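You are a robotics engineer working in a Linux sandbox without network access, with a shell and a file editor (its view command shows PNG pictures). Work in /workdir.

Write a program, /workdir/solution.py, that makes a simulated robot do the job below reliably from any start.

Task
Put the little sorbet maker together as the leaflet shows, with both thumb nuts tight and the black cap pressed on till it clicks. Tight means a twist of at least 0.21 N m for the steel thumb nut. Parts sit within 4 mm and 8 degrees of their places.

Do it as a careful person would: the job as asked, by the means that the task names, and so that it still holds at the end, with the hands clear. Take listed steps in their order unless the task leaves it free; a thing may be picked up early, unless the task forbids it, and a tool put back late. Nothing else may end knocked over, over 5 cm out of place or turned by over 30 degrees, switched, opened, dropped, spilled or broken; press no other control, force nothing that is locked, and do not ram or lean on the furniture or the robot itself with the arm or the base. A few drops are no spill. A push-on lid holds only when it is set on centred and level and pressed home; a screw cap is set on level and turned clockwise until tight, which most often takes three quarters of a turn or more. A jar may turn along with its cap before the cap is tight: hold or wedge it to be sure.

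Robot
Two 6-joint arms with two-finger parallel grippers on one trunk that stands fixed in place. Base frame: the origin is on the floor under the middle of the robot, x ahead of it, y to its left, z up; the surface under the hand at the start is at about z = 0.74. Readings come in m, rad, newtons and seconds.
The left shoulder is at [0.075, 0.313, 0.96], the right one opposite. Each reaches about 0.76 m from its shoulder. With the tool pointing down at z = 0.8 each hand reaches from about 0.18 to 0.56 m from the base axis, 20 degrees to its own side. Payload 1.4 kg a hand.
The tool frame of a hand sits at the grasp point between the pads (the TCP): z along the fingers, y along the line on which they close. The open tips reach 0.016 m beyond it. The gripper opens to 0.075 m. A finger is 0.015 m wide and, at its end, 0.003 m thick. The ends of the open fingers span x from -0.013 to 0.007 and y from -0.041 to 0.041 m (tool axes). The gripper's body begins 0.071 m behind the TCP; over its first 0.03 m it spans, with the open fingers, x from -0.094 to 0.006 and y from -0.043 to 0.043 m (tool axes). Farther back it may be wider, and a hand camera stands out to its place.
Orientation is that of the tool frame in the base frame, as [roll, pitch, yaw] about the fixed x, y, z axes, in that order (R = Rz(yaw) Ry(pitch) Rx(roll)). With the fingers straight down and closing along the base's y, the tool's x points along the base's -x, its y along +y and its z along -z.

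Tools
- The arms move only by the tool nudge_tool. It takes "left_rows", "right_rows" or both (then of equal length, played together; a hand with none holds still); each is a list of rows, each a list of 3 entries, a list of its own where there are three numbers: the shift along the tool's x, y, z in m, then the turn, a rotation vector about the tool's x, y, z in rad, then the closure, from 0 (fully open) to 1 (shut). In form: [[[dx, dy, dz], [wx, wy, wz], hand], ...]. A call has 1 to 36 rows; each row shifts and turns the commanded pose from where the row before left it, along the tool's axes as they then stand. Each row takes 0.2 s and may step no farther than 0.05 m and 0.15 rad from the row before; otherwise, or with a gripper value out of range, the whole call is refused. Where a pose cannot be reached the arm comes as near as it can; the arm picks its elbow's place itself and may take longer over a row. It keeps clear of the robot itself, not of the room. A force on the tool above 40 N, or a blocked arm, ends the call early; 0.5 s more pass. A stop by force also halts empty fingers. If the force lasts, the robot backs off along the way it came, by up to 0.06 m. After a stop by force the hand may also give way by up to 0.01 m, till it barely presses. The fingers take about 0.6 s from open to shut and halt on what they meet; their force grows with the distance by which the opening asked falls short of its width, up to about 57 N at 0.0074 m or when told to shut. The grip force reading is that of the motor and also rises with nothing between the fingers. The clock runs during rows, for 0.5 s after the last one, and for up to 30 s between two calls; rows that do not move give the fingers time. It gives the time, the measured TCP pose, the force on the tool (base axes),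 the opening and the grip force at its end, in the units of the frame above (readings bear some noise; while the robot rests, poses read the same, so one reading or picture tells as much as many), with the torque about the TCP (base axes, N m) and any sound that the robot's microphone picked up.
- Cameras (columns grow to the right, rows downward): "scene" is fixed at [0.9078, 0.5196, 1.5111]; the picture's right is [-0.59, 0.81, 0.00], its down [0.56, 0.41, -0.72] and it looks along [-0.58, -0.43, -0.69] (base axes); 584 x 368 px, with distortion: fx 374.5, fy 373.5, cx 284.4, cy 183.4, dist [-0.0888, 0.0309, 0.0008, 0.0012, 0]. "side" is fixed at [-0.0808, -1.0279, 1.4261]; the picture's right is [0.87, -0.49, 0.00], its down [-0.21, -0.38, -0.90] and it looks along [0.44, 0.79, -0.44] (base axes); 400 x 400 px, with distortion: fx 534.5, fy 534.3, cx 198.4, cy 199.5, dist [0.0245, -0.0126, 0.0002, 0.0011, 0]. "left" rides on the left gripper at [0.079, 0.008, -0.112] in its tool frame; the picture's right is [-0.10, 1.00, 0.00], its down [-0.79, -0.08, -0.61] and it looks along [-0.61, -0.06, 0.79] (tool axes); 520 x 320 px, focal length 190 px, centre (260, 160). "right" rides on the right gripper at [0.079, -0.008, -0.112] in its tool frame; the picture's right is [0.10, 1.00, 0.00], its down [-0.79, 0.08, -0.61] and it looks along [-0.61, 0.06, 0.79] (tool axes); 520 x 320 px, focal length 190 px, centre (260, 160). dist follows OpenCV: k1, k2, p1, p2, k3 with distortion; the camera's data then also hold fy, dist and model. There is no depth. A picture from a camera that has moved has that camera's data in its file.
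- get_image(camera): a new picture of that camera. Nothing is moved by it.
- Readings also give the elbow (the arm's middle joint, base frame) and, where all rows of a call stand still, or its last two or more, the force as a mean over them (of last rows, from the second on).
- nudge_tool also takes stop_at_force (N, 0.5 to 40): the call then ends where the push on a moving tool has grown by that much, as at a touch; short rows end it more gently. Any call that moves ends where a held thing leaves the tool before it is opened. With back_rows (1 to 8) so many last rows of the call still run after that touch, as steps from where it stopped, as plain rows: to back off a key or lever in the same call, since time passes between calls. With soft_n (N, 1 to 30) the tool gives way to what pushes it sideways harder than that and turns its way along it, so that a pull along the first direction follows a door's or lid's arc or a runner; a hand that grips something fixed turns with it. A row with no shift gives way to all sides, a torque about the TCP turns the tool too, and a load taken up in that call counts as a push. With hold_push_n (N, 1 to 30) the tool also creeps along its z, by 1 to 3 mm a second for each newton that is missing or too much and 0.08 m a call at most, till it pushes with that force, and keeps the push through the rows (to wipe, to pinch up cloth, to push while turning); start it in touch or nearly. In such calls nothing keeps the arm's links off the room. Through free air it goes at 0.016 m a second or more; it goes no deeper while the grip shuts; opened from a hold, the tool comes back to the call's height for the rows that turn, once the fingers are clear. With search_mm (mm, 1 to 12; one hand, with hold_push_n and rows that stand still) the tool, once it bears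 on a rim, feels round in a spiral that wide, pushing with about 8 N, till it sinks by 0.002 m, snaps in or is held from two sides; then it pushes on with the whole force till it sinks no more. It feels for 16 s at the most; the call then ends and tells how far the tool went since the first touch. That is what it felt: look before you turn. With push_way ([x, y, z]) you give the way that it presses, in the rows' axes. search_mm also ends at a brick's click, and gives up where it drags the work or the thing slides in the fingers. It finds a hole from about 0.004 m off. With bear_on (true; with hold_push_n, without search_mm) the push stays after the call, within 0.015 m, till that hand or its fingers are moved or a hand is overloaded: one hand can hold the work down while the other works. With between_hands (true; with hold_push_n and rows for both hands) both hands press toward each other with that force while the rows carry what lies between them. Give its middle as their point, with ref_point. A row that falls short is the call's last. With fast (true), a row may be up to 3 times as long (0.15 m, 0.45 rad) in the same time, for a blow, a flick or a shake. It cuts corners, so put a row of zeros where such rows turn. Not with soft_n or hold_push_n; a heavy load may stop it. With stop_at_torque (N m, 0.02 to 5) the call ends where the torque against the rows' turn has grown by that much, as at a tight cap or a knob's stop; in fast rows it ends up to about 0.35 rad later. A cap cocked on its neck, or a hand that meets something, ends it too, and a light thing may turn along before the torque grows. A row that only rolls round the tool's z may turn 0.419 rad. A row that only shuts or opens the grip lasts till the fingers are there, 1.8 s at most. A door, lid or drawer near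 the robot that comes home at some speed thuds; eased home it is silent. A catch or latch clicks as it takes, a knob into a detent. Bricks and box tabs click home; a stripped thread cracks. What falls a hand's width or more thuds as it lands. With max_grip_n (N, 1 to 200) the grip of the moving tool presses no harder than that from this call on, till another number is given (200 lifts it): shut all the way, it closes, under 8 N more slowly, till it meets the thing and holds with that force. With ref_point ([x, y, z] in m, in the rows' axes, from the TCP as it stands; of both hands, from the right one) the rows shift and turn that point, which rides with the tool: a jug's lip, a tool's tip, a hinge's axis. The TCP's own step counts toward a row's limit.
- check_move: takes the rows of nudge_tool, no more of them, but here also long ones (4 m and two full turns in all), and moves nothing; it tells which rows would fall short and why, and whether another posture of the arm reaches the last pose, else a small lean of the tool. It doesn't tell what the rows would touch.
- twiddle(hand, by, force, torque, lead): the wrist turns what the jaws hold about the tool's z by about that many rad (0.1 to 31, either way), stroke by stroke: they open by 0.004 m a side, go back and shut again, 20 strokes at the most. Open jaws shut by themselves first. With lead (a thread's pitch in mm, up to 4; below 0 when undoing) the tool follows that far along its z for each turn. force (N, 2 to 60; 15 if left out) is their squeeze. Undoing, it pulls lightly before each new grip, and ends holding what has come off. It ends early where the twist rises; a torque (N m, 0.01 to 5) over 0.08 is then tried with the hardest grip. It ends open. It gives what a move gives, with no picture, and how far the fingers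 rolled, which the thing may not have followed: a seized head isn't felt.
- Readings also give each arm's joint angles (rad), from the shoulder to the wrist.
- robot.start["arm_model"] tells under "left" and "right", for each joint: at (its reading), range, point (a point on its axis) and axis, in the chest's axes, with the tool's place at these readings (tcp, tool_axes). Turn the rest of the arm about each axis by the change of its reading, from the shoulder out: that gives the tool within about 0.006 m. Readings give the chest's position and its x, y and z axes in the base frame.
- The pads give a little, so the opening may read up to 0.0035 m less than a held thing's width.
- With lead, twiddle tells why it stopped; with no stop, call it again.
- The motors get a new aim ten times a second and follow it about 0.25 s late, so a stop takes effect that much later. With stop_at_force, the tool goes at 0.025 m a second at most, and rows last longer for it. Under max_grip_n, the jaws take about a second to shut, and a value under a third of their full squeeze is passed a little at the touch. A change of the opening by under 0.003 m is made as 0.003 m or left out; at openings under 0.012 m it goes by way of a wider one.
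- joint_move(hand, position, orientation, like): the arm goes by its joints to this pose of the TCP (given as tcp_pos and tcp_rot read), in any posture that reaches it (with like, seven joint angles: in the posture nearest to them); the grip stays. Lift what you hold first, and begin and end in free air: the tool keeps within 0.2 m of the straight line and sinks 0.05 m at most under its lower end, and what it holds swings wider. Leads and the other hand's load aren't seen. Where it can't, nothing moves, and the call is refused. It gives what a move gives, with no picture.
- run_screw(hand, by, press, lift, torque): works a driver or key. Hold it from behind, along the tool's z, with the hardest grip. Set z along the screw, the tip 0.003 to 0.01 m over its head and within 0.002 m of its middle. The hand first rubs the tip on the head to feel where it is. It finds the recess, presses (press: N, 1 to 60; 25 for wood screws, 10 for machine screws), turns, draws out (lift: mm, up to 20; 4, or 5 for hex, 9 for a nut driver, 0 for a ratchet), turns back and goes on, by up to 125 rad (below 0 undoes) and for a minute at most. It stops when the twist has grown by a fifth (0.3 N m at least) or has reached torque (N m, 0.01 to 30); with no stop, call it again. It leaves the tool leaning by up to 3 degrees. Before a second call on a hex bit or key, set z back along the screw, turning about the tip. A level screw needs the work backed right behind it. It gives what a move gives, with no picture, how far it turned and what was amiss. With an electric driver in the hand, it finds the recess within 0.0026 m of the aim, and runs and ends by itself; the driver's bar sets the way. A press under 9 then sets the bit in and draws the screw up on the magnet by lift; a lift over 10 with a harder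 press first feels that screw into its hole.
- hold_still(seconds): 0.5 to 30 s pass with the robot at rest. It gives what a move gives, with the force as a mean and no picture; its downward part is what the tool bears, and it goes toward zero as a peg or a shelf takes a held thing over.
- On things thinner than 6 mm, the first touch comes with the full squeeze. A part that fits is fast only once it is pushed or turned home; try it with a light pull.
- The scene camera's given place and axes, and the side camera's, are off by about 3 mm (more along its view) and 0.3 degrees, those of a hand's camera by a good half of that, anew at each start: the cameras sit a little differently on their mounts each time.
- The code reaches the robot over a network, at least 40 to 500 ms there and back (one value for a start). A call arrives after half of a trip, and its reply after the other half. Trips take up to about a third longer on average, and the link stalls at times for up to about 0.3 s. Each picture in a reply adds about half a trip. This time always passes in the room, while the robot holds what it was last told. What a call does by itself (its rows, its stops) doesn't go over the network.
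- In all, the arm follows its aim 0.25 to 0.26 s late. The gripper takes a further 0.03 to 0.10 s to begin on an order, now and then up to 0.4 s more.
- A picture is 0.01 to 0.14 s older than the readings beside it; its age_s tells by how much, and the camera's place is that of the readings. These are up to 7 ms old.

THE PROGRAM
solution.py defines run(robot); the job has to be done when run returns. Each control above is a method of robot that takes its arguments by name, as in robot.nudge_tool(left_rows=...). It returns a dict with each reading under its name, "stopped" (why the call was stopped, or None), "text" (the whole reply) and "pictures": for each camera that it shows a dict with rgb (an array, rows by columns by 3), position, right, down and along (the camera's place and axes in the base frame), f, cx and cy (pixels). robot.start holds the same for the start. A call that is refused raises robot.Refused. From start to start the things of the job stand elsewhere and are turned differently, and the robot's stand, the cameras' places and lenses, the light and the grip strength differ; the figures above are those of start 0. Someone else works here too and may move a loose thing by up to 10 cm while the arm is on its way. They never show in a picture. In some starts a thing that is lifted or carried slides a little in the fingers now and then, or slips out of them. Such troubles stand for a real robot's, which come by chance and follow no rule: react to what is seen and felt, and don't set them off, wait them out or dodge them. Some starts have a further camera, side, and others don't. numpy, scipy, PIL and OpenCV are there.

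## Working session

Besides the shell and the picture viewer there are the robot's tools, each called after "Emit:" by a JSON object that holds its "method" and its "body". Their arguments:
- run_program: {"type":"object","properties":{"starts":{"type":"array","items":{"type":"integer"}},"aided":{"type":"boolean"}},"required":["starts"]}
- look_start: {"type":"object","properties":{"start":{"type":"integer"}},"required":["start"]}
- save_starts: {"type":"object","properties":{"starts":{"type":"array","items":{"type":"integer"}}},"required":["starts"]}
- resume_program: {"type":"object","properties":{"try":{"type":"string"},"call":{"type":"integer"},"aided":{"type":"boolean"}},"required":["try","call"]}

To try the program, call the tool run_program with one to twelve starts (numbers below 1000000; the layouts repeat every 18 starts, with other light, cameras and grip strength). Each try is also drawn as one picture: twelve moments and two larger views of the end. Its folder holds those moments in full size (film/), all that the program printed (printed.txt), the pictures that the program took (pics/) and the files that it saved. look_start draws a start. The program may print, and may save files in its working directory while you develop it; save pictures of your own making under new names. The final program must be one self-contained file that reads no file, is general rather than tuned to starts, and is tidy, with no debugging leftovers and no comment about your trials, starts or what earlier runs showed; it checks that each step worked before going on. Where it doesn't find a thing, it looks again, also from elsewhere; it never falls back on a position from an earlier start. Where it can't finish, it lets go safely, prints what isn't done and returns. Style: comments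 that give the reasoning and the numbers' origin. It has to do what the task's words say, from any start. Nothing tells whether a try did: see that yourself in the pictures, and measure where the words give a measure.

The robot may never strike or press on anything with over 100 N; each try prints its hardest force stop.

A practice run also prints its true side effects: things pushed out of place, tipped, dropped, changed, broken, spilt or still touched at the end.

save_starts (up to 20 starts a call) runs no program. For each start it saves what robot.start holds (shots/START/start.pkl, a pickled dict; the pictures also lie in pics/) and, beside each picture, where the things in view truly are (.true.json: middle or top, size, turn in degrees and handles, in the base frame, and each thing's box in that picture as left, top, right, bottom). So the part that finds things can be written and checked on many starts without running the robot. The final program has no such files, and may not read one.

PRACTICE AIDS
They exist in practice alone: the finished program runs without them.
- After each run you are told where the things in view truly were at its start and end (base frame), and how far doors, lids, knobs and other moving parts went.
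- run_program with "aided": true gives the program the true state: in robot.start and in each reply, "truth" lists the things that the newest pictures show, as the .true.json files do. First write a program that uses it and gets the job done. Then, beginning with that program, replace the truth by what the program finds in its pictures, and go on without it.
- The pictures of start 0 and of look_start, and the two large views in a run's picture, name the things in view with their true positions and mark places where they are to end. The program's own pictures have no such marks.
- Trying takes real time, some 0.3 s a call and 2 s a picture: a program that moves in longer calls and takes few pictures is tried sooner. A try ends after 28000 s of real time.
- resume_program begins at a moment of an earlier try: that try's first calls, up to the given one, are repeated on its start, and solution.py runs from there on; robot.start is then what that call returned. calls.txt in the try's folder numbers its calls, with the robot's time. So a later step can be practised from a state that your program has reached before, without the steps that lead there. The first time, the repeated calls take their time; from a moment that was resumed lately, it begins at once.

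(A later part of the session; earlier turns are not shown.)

```bash
cd /workdir; cat src/d_view.py src/e_shape.py src/f_parts.py
```

```text
# ----------------------------------------------------------------------------
# Pictures of the hand cameras, and the calibration of the arms from them.
# ----------------------------------------------------------------------------
# A finger in slices from its tip: z, from x, to x, thickness (tool frame, mm).
FINGER = np.array([[16, -5, 1, 3], [0, -14, 7, 7], [-55, -64, 13, 25], [-69, -94, 13, 27]]) * MM


def gripper_corners(opening):
    """Corners of the two fingers and of the gripper's body (tool frame)."""
    finger = np.array([[x, opening / 2 + y, z] for z, *xs, thick in FINGER for x in xs for y in (0, thick)])
    body = np.array(list(itertools.product([-0.094, 0.01], [-0.043, 0.043], [-0.069, -0.105])))
    return [finger, finger * [1, -1, 1], body]


GREEN, RED, BLACK = range(3)


class View:
    """A picture of a hand's camera, with the state of the arm when it was taken."""

    def __init__(self, arm, picture):
        self.arm, self.rgb, self.f = arm, picture["rgb"], picture["f"]
        # Array indices count from the middle of the first pixel.
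        self.centre = np.array([picture["cx"], picture["cy"]]) - 0.5
        self.q = inverse(arm.side, camera_pose(picture) @ inv(camera_mount(arm.side)))
        self.play, self.load, self.opening = arm.play.copy(), arm.load, arm.opening
        self.place()
        self.blockers = []
        self.clear = cv2.erode(self.free_mask(4), np.ones((5, 5)), borderValue=0) / np.float32(255)
        # Lightness and colour; the colour counts extra, as green on grey differs in little else.
        smooth = cv2.GaussianBlur(self.rgb.astype(np.float32), (0, 0), 0.6)
        self.colour = cv2.cvtColor(smooth, cv2.COLOR_RGB2YCrCb) * np.float32([1, 1.5, 1.5])
        # How green, red and black each pixel is, from 0 to 1. Wood has under 2.2 times as much red as green.
        r, g, b = np.moveaxis(smooth, 2, 0)
        self.tints = np.clip(np.dstack([14 * (g - r) / (r + g + 20) - 0.7, 8 * (r - 2.2 * g) / (r + g + b + 20) - 0.25,
                                        2.5 - smooth.max(2) / 35]), 0, 1)
        self.faint = 5.0        # step in colour per pixel at which an edge counts half
        self.field = cv2.GaussianBlur(edge_field(self.colour, self.faint) * self.clear[..., None], (0, 0), 0.8)

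    def place(self, rest=np.zeros(6)):
        """Set the camera's pose from the calibration and a small rest beyond it."""
        self.frames = self.arm.true_frames(self.q, self.play, self.load)
        self.camera = moved(self.frames[6] @ self.arm.mount(), rest)
        self.tool = self.camera @ inv(self.arm.mount())

    def by_errors(self):
        """Derivative of the camera's pose by the arm's calibration unknowns."""
        position, R = self.camera[:3, 3], self.tool[:3, :3]
        joints = jacobian(self.frames, position)
        foot = np.eye(6)
        foot[:3, 3:] = np.cross(np.eye(3), position - SHOULDER[self.arm.side]).T
        return np.hstack([joints, joints * gravity_torque(self.frames, self.load), joints * (self.q - Q_MIDDLE),
                          foot, np.kron(np.eye(2), R)])

    def project(self, points):
        """Pixels and depths of points in the base frame."""
        c = (points - self.camera[:3, 3]) @ self.camera[:3, :3]
        return c[..., :2] / np.maximum(c[..., 2:], 1e-3) * self.f + self.centre, c[..., 2]

    def rays(self, pixels):
        c = np.concatenate([(pixels - self.centre) / self.f, np.ones(pixels.shape[:-1] + (1,))], -1)
        return unit(c @ self.camera[:3, :3].T)

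    def by_point(self, points):
        """Derivative of the pixels by the points: shape (n, 2, 3)."""
        R = self.camera[:3, :3]
        c = (points - self.camera[:3, 3]) @ R
        z = np.maximum(c[:, 2], 1e-3)[:, None, None]
        return self.f / z * (R.T[None, :2] - c[:, :2, None] / z * R[:, 2])

    def free_mask(self, margin):
        """Nonzero where the hand's own gripper does not cover the picture."""
        mask = np.full(self.rgb.shape[:2], 255, np.uint8)
        for corners in gripper_corners(self.opening):
            pixels = self.project(apply(self.tool, corners))[0]
            cv2.fillConvexPoly(mask, cv2.convexHull(np.round(pixels).astype(np.int32)), 0)
        mask[280:, 150:370] = 0     # the wrist behind the body
        return cv2.erode(mask, cv2.getStructuringElement(cv2.MORPH_ELLIPSE, (2 * margin + 1,) * 2))


def find_features(view):
    sift = cv2.SIFT_create(1500, contrastThreshold=0.02, enable_precise_upscale=True)
    keys, codes = sift.detectAndCompute(cv2.cvtColor(view.rgb, cv2.COLOR_RGB2GRAY), view.free_mask(9))
    return np.array([key.pt for key in keys]), np.sqrt(codes / codes.sum(1, keepdims=True))


def match_features(a, b, features_a, features_b, gate):
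    """Index pairs of like features whose rays pass each other within gate (rad)."""
    (pixels_a, codes_a), (pixels_b, codes_b) = features_a, features_b
    rays_a, rays_b = a.rays(pixels_a), b.rays(pixels_b)
    base = unit(b.camera[:3, 3] - a.camera[:3, 3])
    possible = ((np.abs(unit(np.cross(base, rays_a)) @ rays_b.T) < gate) & (rays_a @ rays_b.T > 0.5)
                & ((rays_a @ base)[:, None] - rays_b @ base > -gate))
    cost = np.where(possible, 2 - 2 * codes_a @ codes_b.T, 4)
    best, second = np.partition(cost, 1, axis=1)[:, :2].T
    partner = cost.argmin(1)
    i = np.flatnonzero((best < 0.64 * second) & (best < 0.22) & (cost.argmin(0)[partner] == np.arange(len(cost))))
    j = partner[i]
    if gate > 0.05:
        # While the poses are still degrees off, the pairs must agree among themselves.
        if len(i) < 15:
            return i[:0], j[:0]
        _, agree = cv2.findEssentialMat((pixels_a[i] - a.centre) / a.f, (pixels_b[j] - b.centre) / b.f, np.eye(3),
                                        cv2.USAC_ACCURATE, 0.999, 0.8 / a.f)
        keep = agree[:, 0] > 0 if agree is not None and agree.sum() >= 12 else np.zeros(len(i), bool)
        i, j = i[keep], j[keep]
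    return i, j


def feature_tracks(views, features, gate):
    """Features that show the same point: view index, point index and pixel of each."""
    starts = np.cumsum([0] + [len(pixels) for pixels, _ in features])
    links = [np.zeros((0, 2), int)]
    for m, n in itertools.combinations(range(len(views)), 2):
        if views[m].camera[:3, 2] @ views[n].camera[:3, 2] > 0.4:
            i, j = match_features(views[m], views[n], features[m], features[n], gate)
            links.append(np.c_[i + starts[m], j + starts[n]])
    links = np.vstack(links)
    graph = sparse.coo_matrix((np.ones(len(links)), links.T), shape=(starts[-1],) * 2)
    count, point = connected_components(graph, directed=False)
    view = np.repeat(np.arange(len(views)), np.diff(starts))
    size = np.bincount(point)
    distinct = np.bincount(np.unique(point * len(views) + view) // len(views), minlength=count)
    keep = (size[point] >= 2) & (distinct[point] == size[point])
    return view[keep], np.unique(point[keep], return_inverse=True)[1], np.vstack([f[0] for f in features])[keep]


def feature_equations(views, tracks, scale):
    """Normal equations for the cameras' poses, the points triangulated and taken out."""
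    view, point, pixels = tracks
    count = point.max() + 1
    origin = np.array([v.camera[:3, 3] for v in views])[view]

    def per_point(values):
        total = np.zeros((count,) + values.shape[1:])
        np.add.at(total, point, values)
        return total

    rays, miss, by_point = np.zeros((len(view), 3)), np.zeros((len(view), 2)), np.zeros((len(view), 2, 3))
    for k, v in enumerate(views):
        rays[view == k] = v.rays(pixels[view == k])
    across = np.eye(3) - rays[:, :, None] * rays[:, None]
    points = np.linalg.solve(per_point(across) + 1e-7 * np.eye(3), per_point(across @ origin[..., None]))[..., 0]
    depth = np.zeros(len(view))
    for repeat in range(3):
        for k, v in enumerate(views):
            own = view == k
            seen, depth[own] = v.project(points[point[own]])
            miss[own], by_point[own] = seen - pixels[own], v.by_point(points[point[own]])
        in_front = per_point(1.0 * ((depth < 0.08) | (depth > 20)))[point] == 0
        weight = in_front / (1 + (miss ** 2).sum(1) / scale ** 2) ** 2 / 0.3 ** 2
        weighted = np.swapaxes(by_point, 1, 2) * weight[:, None, None]
        spread = np.linalg.inv(per_point(weighted @ by_point) + 0.01 * np.eye(3))
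        step = -(spread @ per_point(weighted @ miss[..., None]))[..., 0]
        if repeat < 2:
            points += step
    miss += (by_point @ step[point][..., None])[..., 0]
    by_camera = np.concatenate([-by_point, np.cross(by_point, (points[point] - origin)[:, None])], 2)
    weighted = np.swapaxes(by_camera, 1, 2) * weight[:, None, None]
    coupling = np.zeros((len(views), 6, count, 3))
    coupling[view, :, point, :] = weighted @ by_point
    coupling = coupling.reshape(-1, count, 3)
    H = -np.einsum("apj,pjk->apk", coupling, spread).reshape(len(coupling), -1) @ coupling.reshape(len(coupling), -1).T
    g = np.zeros(6 * len(views))
    for k in range(len(views)):
        own, block = view == k, slice(6 * k, 6 * k + 6)
        H[block, block] += (weighted[own] @ by_camera[own]).sum(0)
        g[block] = (weighted[own] @ miss[own][..., None]).sum(0)[:, 0]
    return H, g, in_front & (norm(miss) < 0.7)


# What the calibration leaves unexplained in a single picture's pose (m, rad).
VIEW_SPREAD = np.array([0.4 * MM] * 3 + [0.0008] * 3)


def calibrate(arms, views, features):
    """Fit both arms' error models to the features that the pictures share.

    Returns the number of features in each picture that agree with the result.
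    """
    size = len(ERROR_MEAN)
    mean = np.r_[np.tile(ERROR_MEAN, len(arms)), np.zeros(6 * len(views))]
    stiffness = np.r_[np.tile(ERROR_SPREAD, len(arms)), np.tile(VIEW_SPREAD, len(views))] ** -2
    x = np.r_[np.concatenate([arm.errors for arm in arms]), np.zeros(6 * len(views))]
    # The first matches allow for the 6 degrees by which the readings may be off.
    for gate, scales in ((0.14, (8, 6, 4, 3, 2, 1.5, 1, 1)), (0.008, (1, 0.8, 0.8, 0.8))):
        tracks = feature_tracks(views, features, gate)
        if len(tracks[0]) < 50:
            return np.zeros(len(views), int)
        for scale in scales:
            H, g, good = feature_equations(views, tracks, scale)
            A = np.hstack([np.zeros((6 * len(views), size * len(arms))), np.eye(6 * len(views))])
            for k, view in enumerate(views):
                first = size * arms.index(view.arm)
                A[6 * k:6 * k + 6, first:first + size] = view.by_errors()
            x = x - np.linalg.solve(A.T @ H @ A + np.diag(stiffness), A.T @ g + stiffness * (x - mean))
            for k, arm in enumerate(arms):
                arm.errors = x[size * k:size * k + size]
            for view, rest in zip(views, x[size * len(arms):].reshape(-1, 6)):
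                view.rest = rest
                view.place(rest)
    return np.bincount(tracks[0][good], minlength=len(views))


# ----------------------------------------------------------------------------
# Shapes: the edges that a picture should show of a thing, and what it hides.
# ----------------------------------------------------------------------------
class Shape:
    """A thing made of turned and prismatic pieces; sizes are given in mm."""

    def __init__(self, name, spacing=1.5, folds=0):
        self.name, self.spacing = name, spacing * MM
        self.folds = folds      # how often it looks the same in a full turn; 0 if it is round
        self.points, self.tangents = np.zeros((0, 3)), np.zeros((0, 3))
        self.walls, self.discs, self.blocks, self.spots = [], [], [], {}
        self.low, self.high = np.full(3, np.inf), np.full(3, -np.inf)

    def add(self, points, tangents):
        self.points = np.vstack([self.points, points])
        self.tangents = np.vstack([self.tangents, np.broadcast_to(tangents, points.shape)])
        return self.cover(points)

    def cover(self, points):
        self.low, self.high = np.minimum(self.low, points.min(0)), np.maximum(self.high, points.max(0))
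        return self

    def shares(self, length):
        n = max(2, round(length / self.spacing))
        return (np.arange(n) + 0.5) / n

    def edge(self, a, b):
        a, b = np.array(a) * MM, np.array(b) * MM
        return self.add(a + np.outer(self.shares(norm(b - a)), b - a), unit(b - a))

    def outline(self, corners, z):
        for a, b in zip(corners, np.roll(corners, -1, 0)):
            self.edge([*a, z], [*b, z])
        return self

    def circle(self, radius, z, at=(0, 0)):
        angle = 2 * np.pi * self.shares(2 * np.pi * radius * MM)
        ring = np.c_[np.cos(angle), np.sin(angle), 0 * angle]
        return self.add((radius * ring + [*at, z]) * MM, np.cross(EZ, ring))

    def turned(self, profile, at=(0, 0), smooth=()):
        """A piece turned about z from (radius, z) points; smooth ones show no edge."""
        for i, (radius, z) in enumerate(profile):
            if radius > 0 and i not in smooth:
                self.circle(radius, z, at)
        for (r0, z0), (r1, z1) in itertools.pairwise(np.array(profile) * MM):
            (self.discs if z0 == z1 else self.walls).append((np.array([*at, 0]) * MM, r0, z0, r1, z1))
        return self

    def prism(self, corners, z0, z1):
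        self.outline(corners, z0).outline(corners, z1)
        for corner in corners:
            self.edge([*corner, z0], [*corner, z1])
        return self.block(np.array([[*corner, z] for corner in corners for z in (z0, z1)]) * MM)

    def box(self, x, y, z):
        return self.prism(rectangle(x, y), *z)

    def block(self, corners):
        """A convex piece (m) that hides things but adds no edges."""
        self.blocks.append(np.unique(ConvexHull(corners).equations.round(6), axis=0))
        return self.cover(corners)

    def slab(self, x, y, z):
        return self.block(np.array(list(itertools.product(x, y, z))) * MM)

    def paint(self, tint, spots):
        """Spots inside the thing that show this tint from every side."""
        self.spots[tint] = np.array(spots) * MM
        return self

    def edges_from(self, eye):
        """Sharp edges and the outlines of round walls as seen from eye (own frame)."""
        points, tangents = [self.points], [self.tangents]
        for at, r0, z0, r1, z1 in self.walls:
            x, y, z = eye - at
            share = (r0 + (r1 - r0) * (z - z0) / (z1 - z0)) / np.hypot(x, y)
            if z1 > z0 and abs(share) < 1:
                for angle in np.arctan2(y, x) + np.arccos(share) * np.array([-1, 1]):
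                    out = np.array([np.cos(angle), np.sin(angle), 0])
                    a, b = at + r0 * out + z0 * EZ, at + r1 * out + z1 * EZ
                    points.append(a + np.outer(self.shares(norm(b - a)), b - a))
                    tangents.append(np.broadcast_to(unit(b - a), points[-1].shape))
        return np.vstack(points), np.vstack(tangents)

    def hides(self, eye, points):
        """Which points lie behind this shape as seen from eye (own frame)."""
        ray = points - eye
        end = 1 - 1.2 * MM / norm(ray)      # a point on the surface does not hide itself
        hidden = np.zeros(len(points), bool)
        with np.errstate(divide="ignore", invalid="ignore"):
            for at, r0, z0, r1, z1 in self.walls:
                e, slope = eye - at, (r1 - r0) / (z1 - z0)
                radius = r0 + slope * (e[2] - z0)
                a = ray[:, 0] ** 2 + ray[:, 1] ** 2 - (slope * ray[:, 2]) ** 2
                b = ray[:, :2] @ e[:2] - radius * slope * ray[:, 2]
                root = np.sqrt(b * b - a * (e[:2] @ e[:2] - radius ** 2))
                for t in ((-b - root) / a, (-b + root) / a):
                    z = e[2] + t * ray[:, 2]
                    hidden |= (t > 0) & (t < end) & ((z - z0) * (z - z1) < 0)
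            for at, r0, z, r1, _ in self.discs:
                t = (z - eye[2]) / ray[:, 2]
                radius = norm((eye - at + t[:, None] * ray)[:, :2])
                hidden |= (t > 0) & (t < end) & ((radius - r0) * (radius - r1) < 0)
            for faces in self.blocks:
                speed = ray @ faces[:, :3].T
                t = -(faces[:, :3] @ eye + faces[:, 3] + 0.1 * MM) / speed
                hidden |= np.where(speed < 0, t, 0).max(1) < np.minimum(np.where(speed >= 0, t, 1).min(1), end)
        return hidden

    def distance(self, points):
        """Distance of points (own frame) from the surface; below zero inside a block."""
        least = np.full(len(points), np.inf)
        for at, r0, z0, r1, z1 in self.walls + self.discs:
            r, z = np.hypot(points[:, 0] - at[0], points[:, 1] - at[1]) - r0, points[:, 2] - z0
            t = np.clip((r * (r1 - r0) + z * (z1 - z0)) / ((r1 - r0) ** 2 + (z1 - z0) ** 2), 0, 1)
            least = np.minimum(least, np.hypot(r - t * (r1 - r0), z - t * (z1 - z0)))
        for faces in self.blocks:
            least = np.minimum(least, (faces[:, :3] @ points.T + faces[:, 3:]).max(0))
        return least


def rectangle(x, y):
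    """Corners from two ranges; a single number is a width about zero."""
    (x0, x1), (y0, y1) = ((-v / 2, v / 2) if np.isscalar(v) else v for v in (x, y))
    return np.array([[x0, y0], [x1, y0], [x1, y1], [x0, y1]])


def hexagon(across_flats):
    angle = np.arange(6) * 60 * DEG
    return across_flats / np.sqrt(3) * np.c_[np.cos(angle), np.sin(angle)]


class Body:
    """A shape at a pose, with the spread (m, rad; base axes) that the pose may have."""

    def __init__(self, shape, pose, spread=None):
        self.shape, self.pose, self.spread = shape, pose, spread
        self.score = 0.0

    @property
    def position(self):
        return self.pose[:3, 3]


def visible_edges(view, body, others):
    """Edge points of body in sight: points, pixels, normals in the picture, weights."""
    eye = view.camera[:3, 3]
    points, tangents = body.shape.edges_from(apply(inv(body.pose), eye))
    points, tangents = apply(body.pose, points), tangents @ body.pose[:3, :3].T
    pixels, depth = view.project(points)
    keep = (depth > 0.02) & (sample(view.clear, pixels) > 0.99)
    for other in [body, *others, *view.blockers]:
        if keep.any():
            back = inv(other.pose)
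            keep[keep] = ~other.shape.hides(apply(back, eye), apply(back, points[keep]))
    points, pixels = points[keep], pixels[keep]
    along = (view.by_point(points) @ tangents[keep][..., None])[..., 0]
    # Points that crowd in the picture tell no more than one every 3 pixels would.
    weights = np.minimum(norm(along) * body.shape.spacing / 3, 1)
    return points, pixels, unit(along)[:, ::-1] * [1, -1], weights


def sample(image, pixels):
    """Bilinear look-up; zero outside the picture."""
    flat = pixels.reshape(-1, 2).astype(np.float32)
    grid = np.pad(flat, ((0, -len(flat) % 1024 or 1024), (0, 0))).reshape(-1, 1024, 2)
    values = cv2.remap(image, grid, None, cv2.INTER_LINEAR)
    return values.reshape(-1, *image.shape[2:])[:len(flat)].reshape(pixels.shape[:-1] + image.shape[2:])


# ----------------------------------------------------------------------------
# The parts, measured (mm) by fitting these shapes to close pictures of them.
# Each has its origin under its axis and z up, as it is to sit in the end.
# ----------------------------------------------------------------------------
TABLE = 0.74
STUD_X, STUD_TOP = 98, 197


def pail_shape():
    pail = Shape("pail", 2.5, folds=2)
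    pail.turned([(0, 0), (71, 0), (83, 141), (74, 141), (63, 15), (0, 15)], smooth=[4])
    for radius, z in ((73, 16), (74, 31), (80.5, 106), (81.5, 120)):     # the two hoops
        pail.circle(radius, z)
    pail.turned([(51, 15), (51, 30), (43.3, 30), (43.3, 15)], smooth=[0, 3])    # the ring for the can
    for side in (1, -1):
        pail.box(sorted((80 * side, 113 * side)), 28.5, (159, 172))
        pail.box(sorted((80 * side, 88 * side)), 28, (87, 159))
        pail.turned([(4, 172), (4, STUD_TOP - 0.5), (0, STUD_TOP - 0.5)], at=(STUD_X * side, 0))
    return pail.paint(GREEN, [(x, y, 166) for x in (-106, -87, 87, 106) for y in (-9, 9)])


def dasher_shape():
    dasher = Shape("dasher", folds=2).turned([(5.9, 6), (5.9, 165), (0, 165)], smooth=[0])
    dasher.box(9, 9, (165, 185)).turned([(3.4, 185), (3.4, 196), (0, 196)])
    dasher.box(73, 6, (0, 6)).box(6, 73, (0, 6))
    for side in (1, -1):
        blade = sorted((24.2 * side, 35.9 * side))
        dasher.box(blade, 6.3, (8, 103)).box(6.3, blade, (8, 67))
    return dasher


def bridge_shape():
    bridge = Shape("bridge", 2, folds=2).box(224, 30, (0, 12))
    for x, radius in ((-STUD_X, 4.9), (0, 7), (STUD_X, 4.9)):
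        bridge.circle(radius, 0, (x, 0)).circle(radius, 12, (x, 0))
    return bridge.paint(GREEN, [(x, y, 8) for x in (-80, -55, -25, 25, 55, 80) for y in (-7, 7)])


def crank_shape():
    crank = Shape("crank", 1.2, folds=1).box(24, 24, (0, 18)).box((12, 73.5), 13.7, (11, 17))
    crank.outline(rectangle(10, 10), 0).outline(rectangle(10, 10), 18)
    crank.paint(GREEN, [(-8, 0, 9), (0, 8, 9), (0, -8, 9), (20, 0, 14), (35, 0, 14)])
    crank.paint(RED, [(66, 0, z) for z in (32, 40, 48, 56)])
    return crank.turned([(5.5, 17), (11, 34.5), (11, 57), (6, 66), (0, 66)], at=(66, 0), smooth=[1])


def bench_shape():
    """The fixed board for the small parts, and what stands round it and must be left alone."""
    bench = Shape("bench", 4, folds=1).box((-160, 30), 250, (0, 8))
    for x, y, top in (((-20, 20), (55, 65), 20), ((-20, 20), (-65, -55), 20), ((-82, -42), (-42, -32), 19)):
        bench.box(x, y, (8, top))
    bench.box((-172, -122), (190, 480), (0, 8)).circle(68, 4, (-27, 256)).edge((67, -270, 0), (67, 150, 0))
    # The other kit's roof, column and small parts, and the row of leaflets.
    for x, y, top in (((-97, 43), (186, 326), 36), ((-164, -130), (202, 234), 94), ((-165, -129), (245, 480), 40),
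                      ((67, 300), (-750, 650), 268)):
        bench.slab(x, y, (0, top))
    return bench


BENCH, PAIL, DASHER, BRIDGE, CRANK = bench_shape(), pail_shape(), dasher_shape(), bridge_shape(), crank_shape()
CAN = Shape("can", 2).turned([(0, 0), (42, 0), (42, 135), (40, 135), (40, 2), (0, 2)], smooth=[4])
LID = Shape("lid").turned([(0, 0), (38.5, 0), (38.5, 7), (46, 7), (46, 10.5), (14, 10.5), (14, 27), (6.7, 27),
                           (6.7, 0)], smooth=[2, 8])
NUT = Shape("nut", 1, folds=6).prism(hexagon(25), 7, 18).turned([(4, 0), (9, 0), (9, 7)]).circle(4, 18)
CAP = Shape("cap", 1).turned([(0, 0), (10.9, 0), (10.9, 16), (0, 20)]).paint(BLACK, grid([5, 5, 0], 5) + [0, 0, 10])
```

```bash
cd /workdir; cat src/g_fit.py src/h_plan.py
```

```text
# ----------------------------------------------------------------------------
# Fitting shapes to pictures. Most parts are bright steel that mirrors the room,
# so only edges count, whichever side of them is the lighter.
# ----------------------------------------------------------------------------
def edge_offsets(view, pixels, normals, reach):
    """For each point the likeliest edge across it: its offset (px) and strength (0 to 1)."""
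    steps = np.arange(-np.ceil(2.5 * reach + 1.5), np.ceil(2.5 * reach + 1.5) + 0.1, 0.5)
    sideways = np.array([-1.0, 0, 1])[:, None, None, None] * (normals[:, ::-1] * [1, -1])[:, None]
    profile = sample(view.colour, pixels[:, None] + steps[:, None] * normals[:, None] + sideways).mean(0)
    slope, steps = norm(profile[:, 2:] - profile[:, :-2]), steps[2:-2]
    before, middle, after = slope[:, :-2], slope[:, 1:-1], slope[:, 2:]
    strength = middle ** 2 / (middle ** 2 + view.faint ** 2) * ((middle > before) & (middle >= after))
    # A strong edge has a weak halo beside it, which must not be taken for one.
    strength *= np.minimum(1, 2 * middle / (maximum_filter1d(middle, 11, axis=1) + 1e-6)) ** 2
    pick = np.arange(len(pixels)), (strength * np.exp(-0.5 * (steps / reach) ** 2)).argmax(1)
    fine = 0.25 * (after - before)[pick] / np.maximum((2 * middle - before - after)[pick], 1e-6)
    return steps[pick[1]] + np.clip(fine, -0.25, 0.25), strength[pick]


def fit(views, bodies, others=(), reaches=(3, 2, 1.5, 1, 1, 0.8), loose=()):
    """Move the bodies till their edges lie on those in the pictures.

    The cameras may give a little too, those of the views in loose by more. Each
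    body gets a score (the share of its edges that is seen where it should be),
    the number of edge points in sight and the uncertainty of its pose.
    """
    spread = np.concatenate([b.spread for b in bodies] + [VIEW_SPREAD * (4 if v in loose else 1) for v in views])
    stiffness, expected = np.asarray(spread, float) ** -2, [b.pose for b in bodies]
    rests = np.zeros((len(views), 6))
    for reach in reaches:
        H = np.diag(stiffness)
        g = stiffness * np.r_[np.concatenate([difference(b.pose, T) for b, T in zip(bodies, expected)]), rests.ravel()]
        found, total = np.zeros(len(bodies)), np.zeros(len(bodies))
        for (i, body), (k, view) in itertools.product(enumerate(bodies), enumerate(views)):
            points, pixels, normals, weights = visible_edges(view, body, [b for b in (*bodies, *others) if b is not body])
            if len(points) == 0:
                continue
            offset, strength = edge_offsets(view, pixels, normals, reach)
            found[i] += weights @ (strength * np.exp(-0.5 * (offset / 0.7) ** 2))
            total[i] += weights.sum()
            weights = weights * strength / (1 + (offset / reach) ** 2) ** 2 / (0.5 * reach) ** 2
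            by_point = (normals[:, None] @ view.by_point(points))[:, 0]
            J = np.c_[by_point, np.cross(points - body.position, by_point),
                      -by_point, -np.cross(points - view.camera[:3, 3], by_point)]
            index = np.r_[6 * i:6 * i + 6, 6 * (len(bodies) + k):6 * (len(bodies) + k) + 6]
            H[np.ix_(index, index)] += J.T * weights @ J
            g[index] -= J.T @ (weights * offset)
        covariance = np.linalg.inv(H)
        steps = -(covariance @ g).reshape(-1, 6)
        for i, body in enumerate(bodies):
            body.pose = moved(body.pose, steps[i])
            body.score, body.seen = found[i] / (total[i] + 3), total[i]
            body.doubt = np.sqrt(np.diag(covariance)[6 * i:6 * i + 6])
        rests += steps[len(bodies):]
        for view, rest in zip(views, rests):
            view.place(rest)
    cameras = [view.camera for view in views]
    for view in views:
        view.place()
    return cameras



def edge_field(colour, faint):
    """Edge strength times (cos, sin) of twice the edge normal's angle; clutter averages out in it."""
    gx, gy = (cv2.Sobel(colour, cv2.CV_32F, *order, scale=1 / 8) for order in ((1, 0), (0, 1)))
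    xx, yy, xy = (cv2.transform(product, np.ones((1, 3))) for product in (gx * gx, gy * gy, gx * gy))
    return np.dstack([xx - yy, 2 * xy]) / (cv2.dilate(xx + yy, np.ones((3, 3))) + faint ** 2)[..., None]


def doubled(normals):
    return np.c_[normals[:, 0] ** 2 - normals[:, 1] ** 2, 2 * normals[:, 0] * normals[:, 1]]


def search(views, shape, poses, shifts, others=()):
    """Try each pose with each shift (base axes); returns the best pose and its score."""
    scores = np.zeros((len(poses), len(shifts)))
    for score, pose in zip(scores, poses):
        total = 3.0
        for view in views:
            points, pixels, normals, weights = visible_edges(view, Body(shape, pose), others)
            if len(points) < 5:
                continue
            # Over a small range the outline only moves in the picture, so one map serves all shifts.
            middle = points.mean(0)
            moves = view.project(middle + shifts)[0] - view.project(middle)[0]
            margin = min(int(np.abs(moves).max()) + 2, 60)
            low = np.floor(pixels.min(0)).astype(int)
            template = np.zeros((*(pixels.max(0) - low + 2).astype(int)[::-1], 2), np.float32)
            np.add.at(template, tuple(np.round(pixels - low).astype(int).T[::-1]), weights[:, None] * doubled(normals))
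            size = np.array(template.shape[1::-1]) + 2 * margin
            window = cv2.warpAffine(view.field, np.c_[np.eye(2), margin - low], size, flags=cv2.INTER_NEAREST)
            score += sample(cv2.matchTemplate(window, template, cv2.TM_CCORR), moves + margin)
            total += weights.sum()
        score /= total
    i, k = np.unravel_index(scores.argmax(), scores.shape)
    return shift(shifts[k]) @ poses[i], scores[i, k]


class Plan:
    """The pictures laid over each other on level planes. An edge shows sharply only at its true height."""
    CELL, LAYER, BINS = 2 * MM, 3 * MM, 8
    BORDER = 85     # empty cells all round, for shapes that stick out of the plan

    def __init__(self, views, low, high):
        self.views, self.layers = views, {}
        self.low, self.size = np.array(low), np.ceil((np.array(high) - low) / self.CELL).astype(int)

    def layer(self, k):
        """At the height k * LAYER, maps of level edges by direction, of upright edges, and of the tints."""
        if k in self.layers:
            return self.layers[k]
        size, corner = self.size, np.r_[self.low, k * self.LAYER]
        total, count = np.zeros((6, *size[::-1]), np.float32), np.zeros(size[::-1], np.float32)
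        for view in self.views:
            away = corner - view.camera[:3, 3]
            x, y = np.meshgrid(*(np.float32(away[i] + self.CELL * np.arange(size[i])) for i in (0, 1)), sparse=True)
            R = view.camera[:3, :3]
            lens = np.array([[view.f, 0, view.centre[0]], [0, view.f, view.centre[1]], [0, 0, 1]])
            warp = lens @ R.T @ np.c_[self.CELL * EX, self.CELL * EY, away]
            colour, tints, clear = (cv2.warpPerspective(image, warp, size, flags=cv2.WARP_INVERSE_MAP | cv2.INTER_LINEAR)
                                    for image in (view.colour, view.tints, view.clear))
            # Steep views from near count most; what lies behind the camera does not count.
            squared, height = x * x + y * y + np.float32(1e-4), float(max(-away[2], 1e-3))
            weight = height / (squared + (height ** 2 + 0.01)) ** 1.5 * (clear > 0.99)
            weight *= float(R[0, 2]) * x + float(R[1, 2]) * y > 0.03 + height * R[2, 2]
            cos, sin = np.moveaxis(edge_field(colour, view.faint), 2, 0) * weight
            # An upright edge points away from the spot under the camera.
            total[:3] += [cos, sin, ((y * y - x * x) * cos - 2 * x * y * sin) / squared]
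            total[3:] += np.moveaxis(tints, 2, 0) * weight
            count += weight
        cos, sin, *others = (cv2.GaussianBlur(200 * t / (count + 3), (0, 0), 0.7) for t in total)
        angles = 2 * np.pi * np.arange(self.BINS) / self.BINS
        maps = np.int16([cos * float(np.cos(a)) + sin * float(np.sin(a)) for a in angles] + others)
        self.layers[k] = np.pad(maps, ((0, 0), (self.BORDER,) * 2, (self.BORDER,) * 2))
        return self.layers[k]

    def scan(self, shape, poses, others, count):
        """Slide the poses (given at x = y = 0) over the plan; returns the likeliest few free places."""
        best, which = np.zeros(self.size[::-1], np.float32), np.zeros(self.size[::-1], int)
        for i, pose in enumerate(poses):
            eye = apply(inv(pose), pose[:3, 3] + [-0.4, 0, 1])
            points, tangents = shape.edges_from(eye)
            keep = ~shape.hides(eye, points)
            points, tangents = points[keep], tangents[keep] @ pose[:3, :3].T
            maps = np.round(np.arctan2(tangents[:, 0], -tangents[:, 1]) / np.pi * self.BINS).astype(int) % self.BINS
            steep = np.abs(tangents[:, 2]) > 0.8
            maps[steep] = self.BINS
            # Signs of each kind must show, or any straight line on the table would pass for a part.
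            kinds = [(points[own], maps[own], own.mean() ** 0.5)
                     for own in (steep, ~steep & ((maps + 2) % 8 < 4), ~steep & ((maps + 2) % 8 >= 4)) if own.any()]
            kinds += [(spots, np.full(len(spots), self.BINS + 1 + tint), 0.4) for tint, spots in shape.spots.items()]
            score = 0
            for points, maps, weight in kinds:
                picks = np.unique(np.linspace(0, len(points) - 1, 60).astype(int))
                cells = np.round(apply(pose, points[picks]) / [self.CELL, self.CELL, self.LAYER]).astype(int)
                total = np.zeros(self.size[::-1], np.int16)
                for (x, y, k), m in zip(cells + [self.BORDER, self.BORDER, 0], maps[picks]):
                    total += self.layer(k)[m, y:y + self.size[1], x:x + self.size[0]]
                score = score + weight * cv2.log(np.maximum(total, 0) / np.float32(200 * len(picks)) + np.float32(0.03))
            score = np.exp(score / sum(weight for *_, weight in kinds))
            which[score > best] = i
            best = np.maximum(best, score)
        y, x = np.nonzero(best == cv2.dilate(best, np.ones((9, 9))))
        places = (shift(*(self.low + self.CELL * np.array([x[k], y[k]])), 0) @ poses[which[y[k], x[k]]]
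                  for k in np.argsort(-best[y, x])[:500])
        return list(itertools.islice((pose for pose in places if has_room(shape, pose, others)), count))


def has_room(shape, pose, others):
    """Whether a shape's middle keeps out of the other things."""
    middle = apply(pose, shape.points.mean(0, keepdims=True))
    return all(other.shape.distance(apply(inv(other.pose), middle))[0] > 2 * MM for other in others)


def tinted(views, body):
    """How well the tint that shows least is seen where the body should have it (0 to 1)."""
    shares = [1.0]
    for tint, spots in body.shape.spots.items():
        pixels = [view.project(apply(body.pose, spots))[0] for view in views]
        clear = np.array([sample(view.clear, p) for view, p in zip(views, pixels)])
        seen = np.array([sample(view.tints, p)[:, tint] for view, p in zip(views, pixels)])
        shares.append((clear * seen).sum() / (clear.sum() + 0.1))
    return min(shares)


def best_views(views, body, others, count):
    """The views that show most of a body."""
    shown = [visible_edges(view, body, others)[3].sum() for view in views]
    return [views[k] for k in np.argsort(shown)[::-1][:count] if shown[k] > 3]


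def refine(views, shape, pose, others, reach=0.006, turn=0.0):
    """The body that fits best within about reach (m) and turn (rad) of pose."""
    views = best_views(views, Body(shape, pose), others, 7)
    middle = shift(shape.points.mean(0))
    # The steps in angle move the shape's far ends by about as much as the fit can take up.
    step = min(0.004 / norm(shape.points - middle[:3, 3]).max(), 0.2)
    turns = grid([turn, turn, turn * (shape.folds > 0)], max(step, turn / 2.01))
    poses = [pose @ moved(middle, np.r_[0, 0, 0, t]) @ inv(middle) for t in turns]
    pose, _ = search(views, shape, poses, grid([reach] * 3, max(reach / 8, MM)), others)
    body = Body(shape, pose, [0.004] * 3 + [0.1] * 3)
    fit(views, [body], others)
    return body

# ----------------------------------------------------------------------------
# Keeping clear of things. The arm is a set of balls: rows of x, y, z, radius.
# ----------------------------------------------------------------------------
FAR = 0.04          # clearance beyond this is not told apart
# The trunk's beam, its mast and the two arms' feet, as check_move shows them, with 8 mm to spare.
TRUNK = Shape("trunk").slab((-300, 158), (-545, 545), (0, 860)).slab((-200, -10), (-85, 85), (0, 2000))
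for _y in (-300, 300):
    TRUNK.slab((0, 116), (_y - 56, _y + 56), (800, 1008))
OTHER_ARM_GAP = 0.04    # the robot stops an arm that comes this near the other


def hand_balls(opening):
    """The fingers as points, then the gripper's body, its motor and the camera on its rod (tool frame)."""
    balls = []
    for z in np.r_[16, 11, 6, 0, -7:-70:-10.3] * MM:
        x0, x1, thick = (np.interp(-z, -FINGER[:, 0], FINGER[:, k]) for k in (1, 2, 3))
        # Far from the tips an error in the hand's lean tells more, so they get some room.
        balls += [[x, side * (opening / 2 + y), z, max(-0.06 * z, 0)] for side in (1, -1) for y in (0, thick)
                  for x in np.linspace(x0, x1, 2 + int((x1 - x0) / 0.016))]
    balls += [[x, y, -0.087, 0.023] for x in np.linspace(-0.078, -0.006, 4) for y in (-0.028, 0, 0.028)]
    balls += [[-0.044, 0, z, 0.038] for z in (-0.115, -0.14, -0.166)]
    balls += [[x, 0, -0.125, 0.014] for x in (0, 0.02, 0.04, 0.06)] + [[0.084, 0, -0.12, 0.026]]
    return np.array(balls)


def link_centres(frames, first, count):
    """Points along the link that starts at a joint."""
    share = np.linspace(0, 1, count)[:, None]
    return frames[..., first, None, :3, 3] * (1 - share) + frames[..., first + 1, None, :3, 3] * share


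def arm_balls(frames, hand):
    """Centres and radii of the hand's balls and then of the wrist's, the forearm's and the upper arm's."""
    links = [link_centres(frames, 3, 3), link_centres(frames, 2, 8), link_centres(frames, 1, 8)]
    return np.concatenate([apply(frames[..., 6, :, :], hand[:, :3])] + links, -2), np.r_[hand[:, 3], [0.042] * 19]


def gap_to(bodies, centres, radii):
    """The least gap between balls (..., n, 3) and bodies or the table."""
    gaps = np.minimum(centres[..., 2] - TABLE - radii, FAR)
    reach = np.broadcast_to(radii, gaps.shape)
    for body in bodies:
        back = inv(body.pose)
        own = (centres.reshape(-1, 3) @ back[:3, :3].T + back[:3, 3]).reshape(centres.shape)
        near = np.maximum(body.shape.low - own, own - body.shape.high).max(-1) < reach + FAR
        if near.any():
            gaps[near] = np.minimum(gaps[near], body.shape.distance(own[near]) - reach[near])
    return gaps.min(-1)


class Room:
    """The space that one arm has, among some bodies and the other arm in some postures."""

    def __init__(self, arm, bodies, opening, carried=None, other=None):
        self.arm, self.bodies = arm, bodies
        self.hand = hand_balls(opening)
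        if carried is not None:
            self.hand = np.vstack([np.c_[carried, np.zeros(len(carried))], self.hand])
        self.other = other

    def gap(self, q):
        """Clearance (m) of each posture in q; below zero where it collides."""
        q = np.atleast_2d(q)
        centres, radii = arm_balls(self.arm.true_frames(q, 0.0, 0.0), self.hand)
        gaps = gap_to(self.bodies, centres[:, :-8], radii[:-8])
        # The robot judges its own body by its readings.
        frames = joint_frames(self.arm.side, q)
        centres = arm_balls(frames, self.hand)[0]
        gaps = np.minimum(gaps, gap_to([Body(TRUNK, np.eye(4))], centres[:, :-8], radii[:-8]) + 0.008)
        # Only the hand's outlying parts can meet the own arm.
        tips = np.linalg.norm(self.hand[:, :3] - [-0.044, 0, -0.166], axis=1) > 0.11
        some = np.flatnonzero(tips)[::-3]
        own = norm(centres[:, some, None] - centres[:, None, -16:]) - radii[some, None] - radii[-16:]
        gaps = np.minimum(gaps, own.min((1, 2)))
        if self.other is not None:
            some = np.flatnonzero((radii > 0.01) | (np.arange(len(radii)) % 8 == 0))
            for centre, radius in zip(*self.other):
                gaps = np.minimum(gaps, (norm(centres[:, some] - centre) - radii[some]).min(1) - radius - OTHER_ARM_GAP + 0.015)
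        return gaps

    def route(self, start, goal, rng, wanted=0.018):
        """Joint corners of a clear way, by two random trees grown toward each other."""
        ends = np.array([start, goal])
        end_gaps = self.gap(ends)

        def clear(a, b):
            # Near a tight start or goal the way may be as tight as they are.
            path = np.linspace(a, b, 2 + int(np.abs(b - a).max() / 0.025))
            needed = (end_gaps - 0.002 + 0.03 * np.abs(path[:, None] - ends).max(2)).min(1)
            return np.all(self.gap(path) >= np.minimum(needed, wanted))

        if clear(start, goal):
            return [goal]
        trees = [[[start]], [[goal]]]   # each node is kept as the way that leads to it
        for attempt in range(1500):
            mine, theirs = trees[attempt % 2], trees[1 - attempt % 2]
            sample_q = np.clip(start + rng.random() * (goal - start) + rng.normal(0, 0.45, 6), Q_MIN + 0.1, Q_MAX - 0.1)
            way = min(mine, key=lambda w: norm(w[-1] - sample_q))
            q = way[-1] + (sample_q - way[-1]) * min(1, rng.uniform(0.15, 0.7) / norm(sample_q - way[-1]))
            if not clear(way[-1], q):
                continue
            mine.append(way + [q])
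            rest = min(theirs, key=lambda w: norm(w[-1] - q))
            if clear(q, rest[-1]):
                corners = mine[-1] + rest[::-1] if attempt % 2 == 0 else rest + mine[-1][::-1]
                short = [0]
                while short[-1] < len(corners) - 1:
                    short.append(next(k for k in range(len(corners) - 1, short[-1], -1)
                                      if k == short[-1] + 1 or clear(corners[short[-1]], corners[k])))
                return [corners[k] for k in short[1:]]
        raise Trouble("no clear way was found")
```

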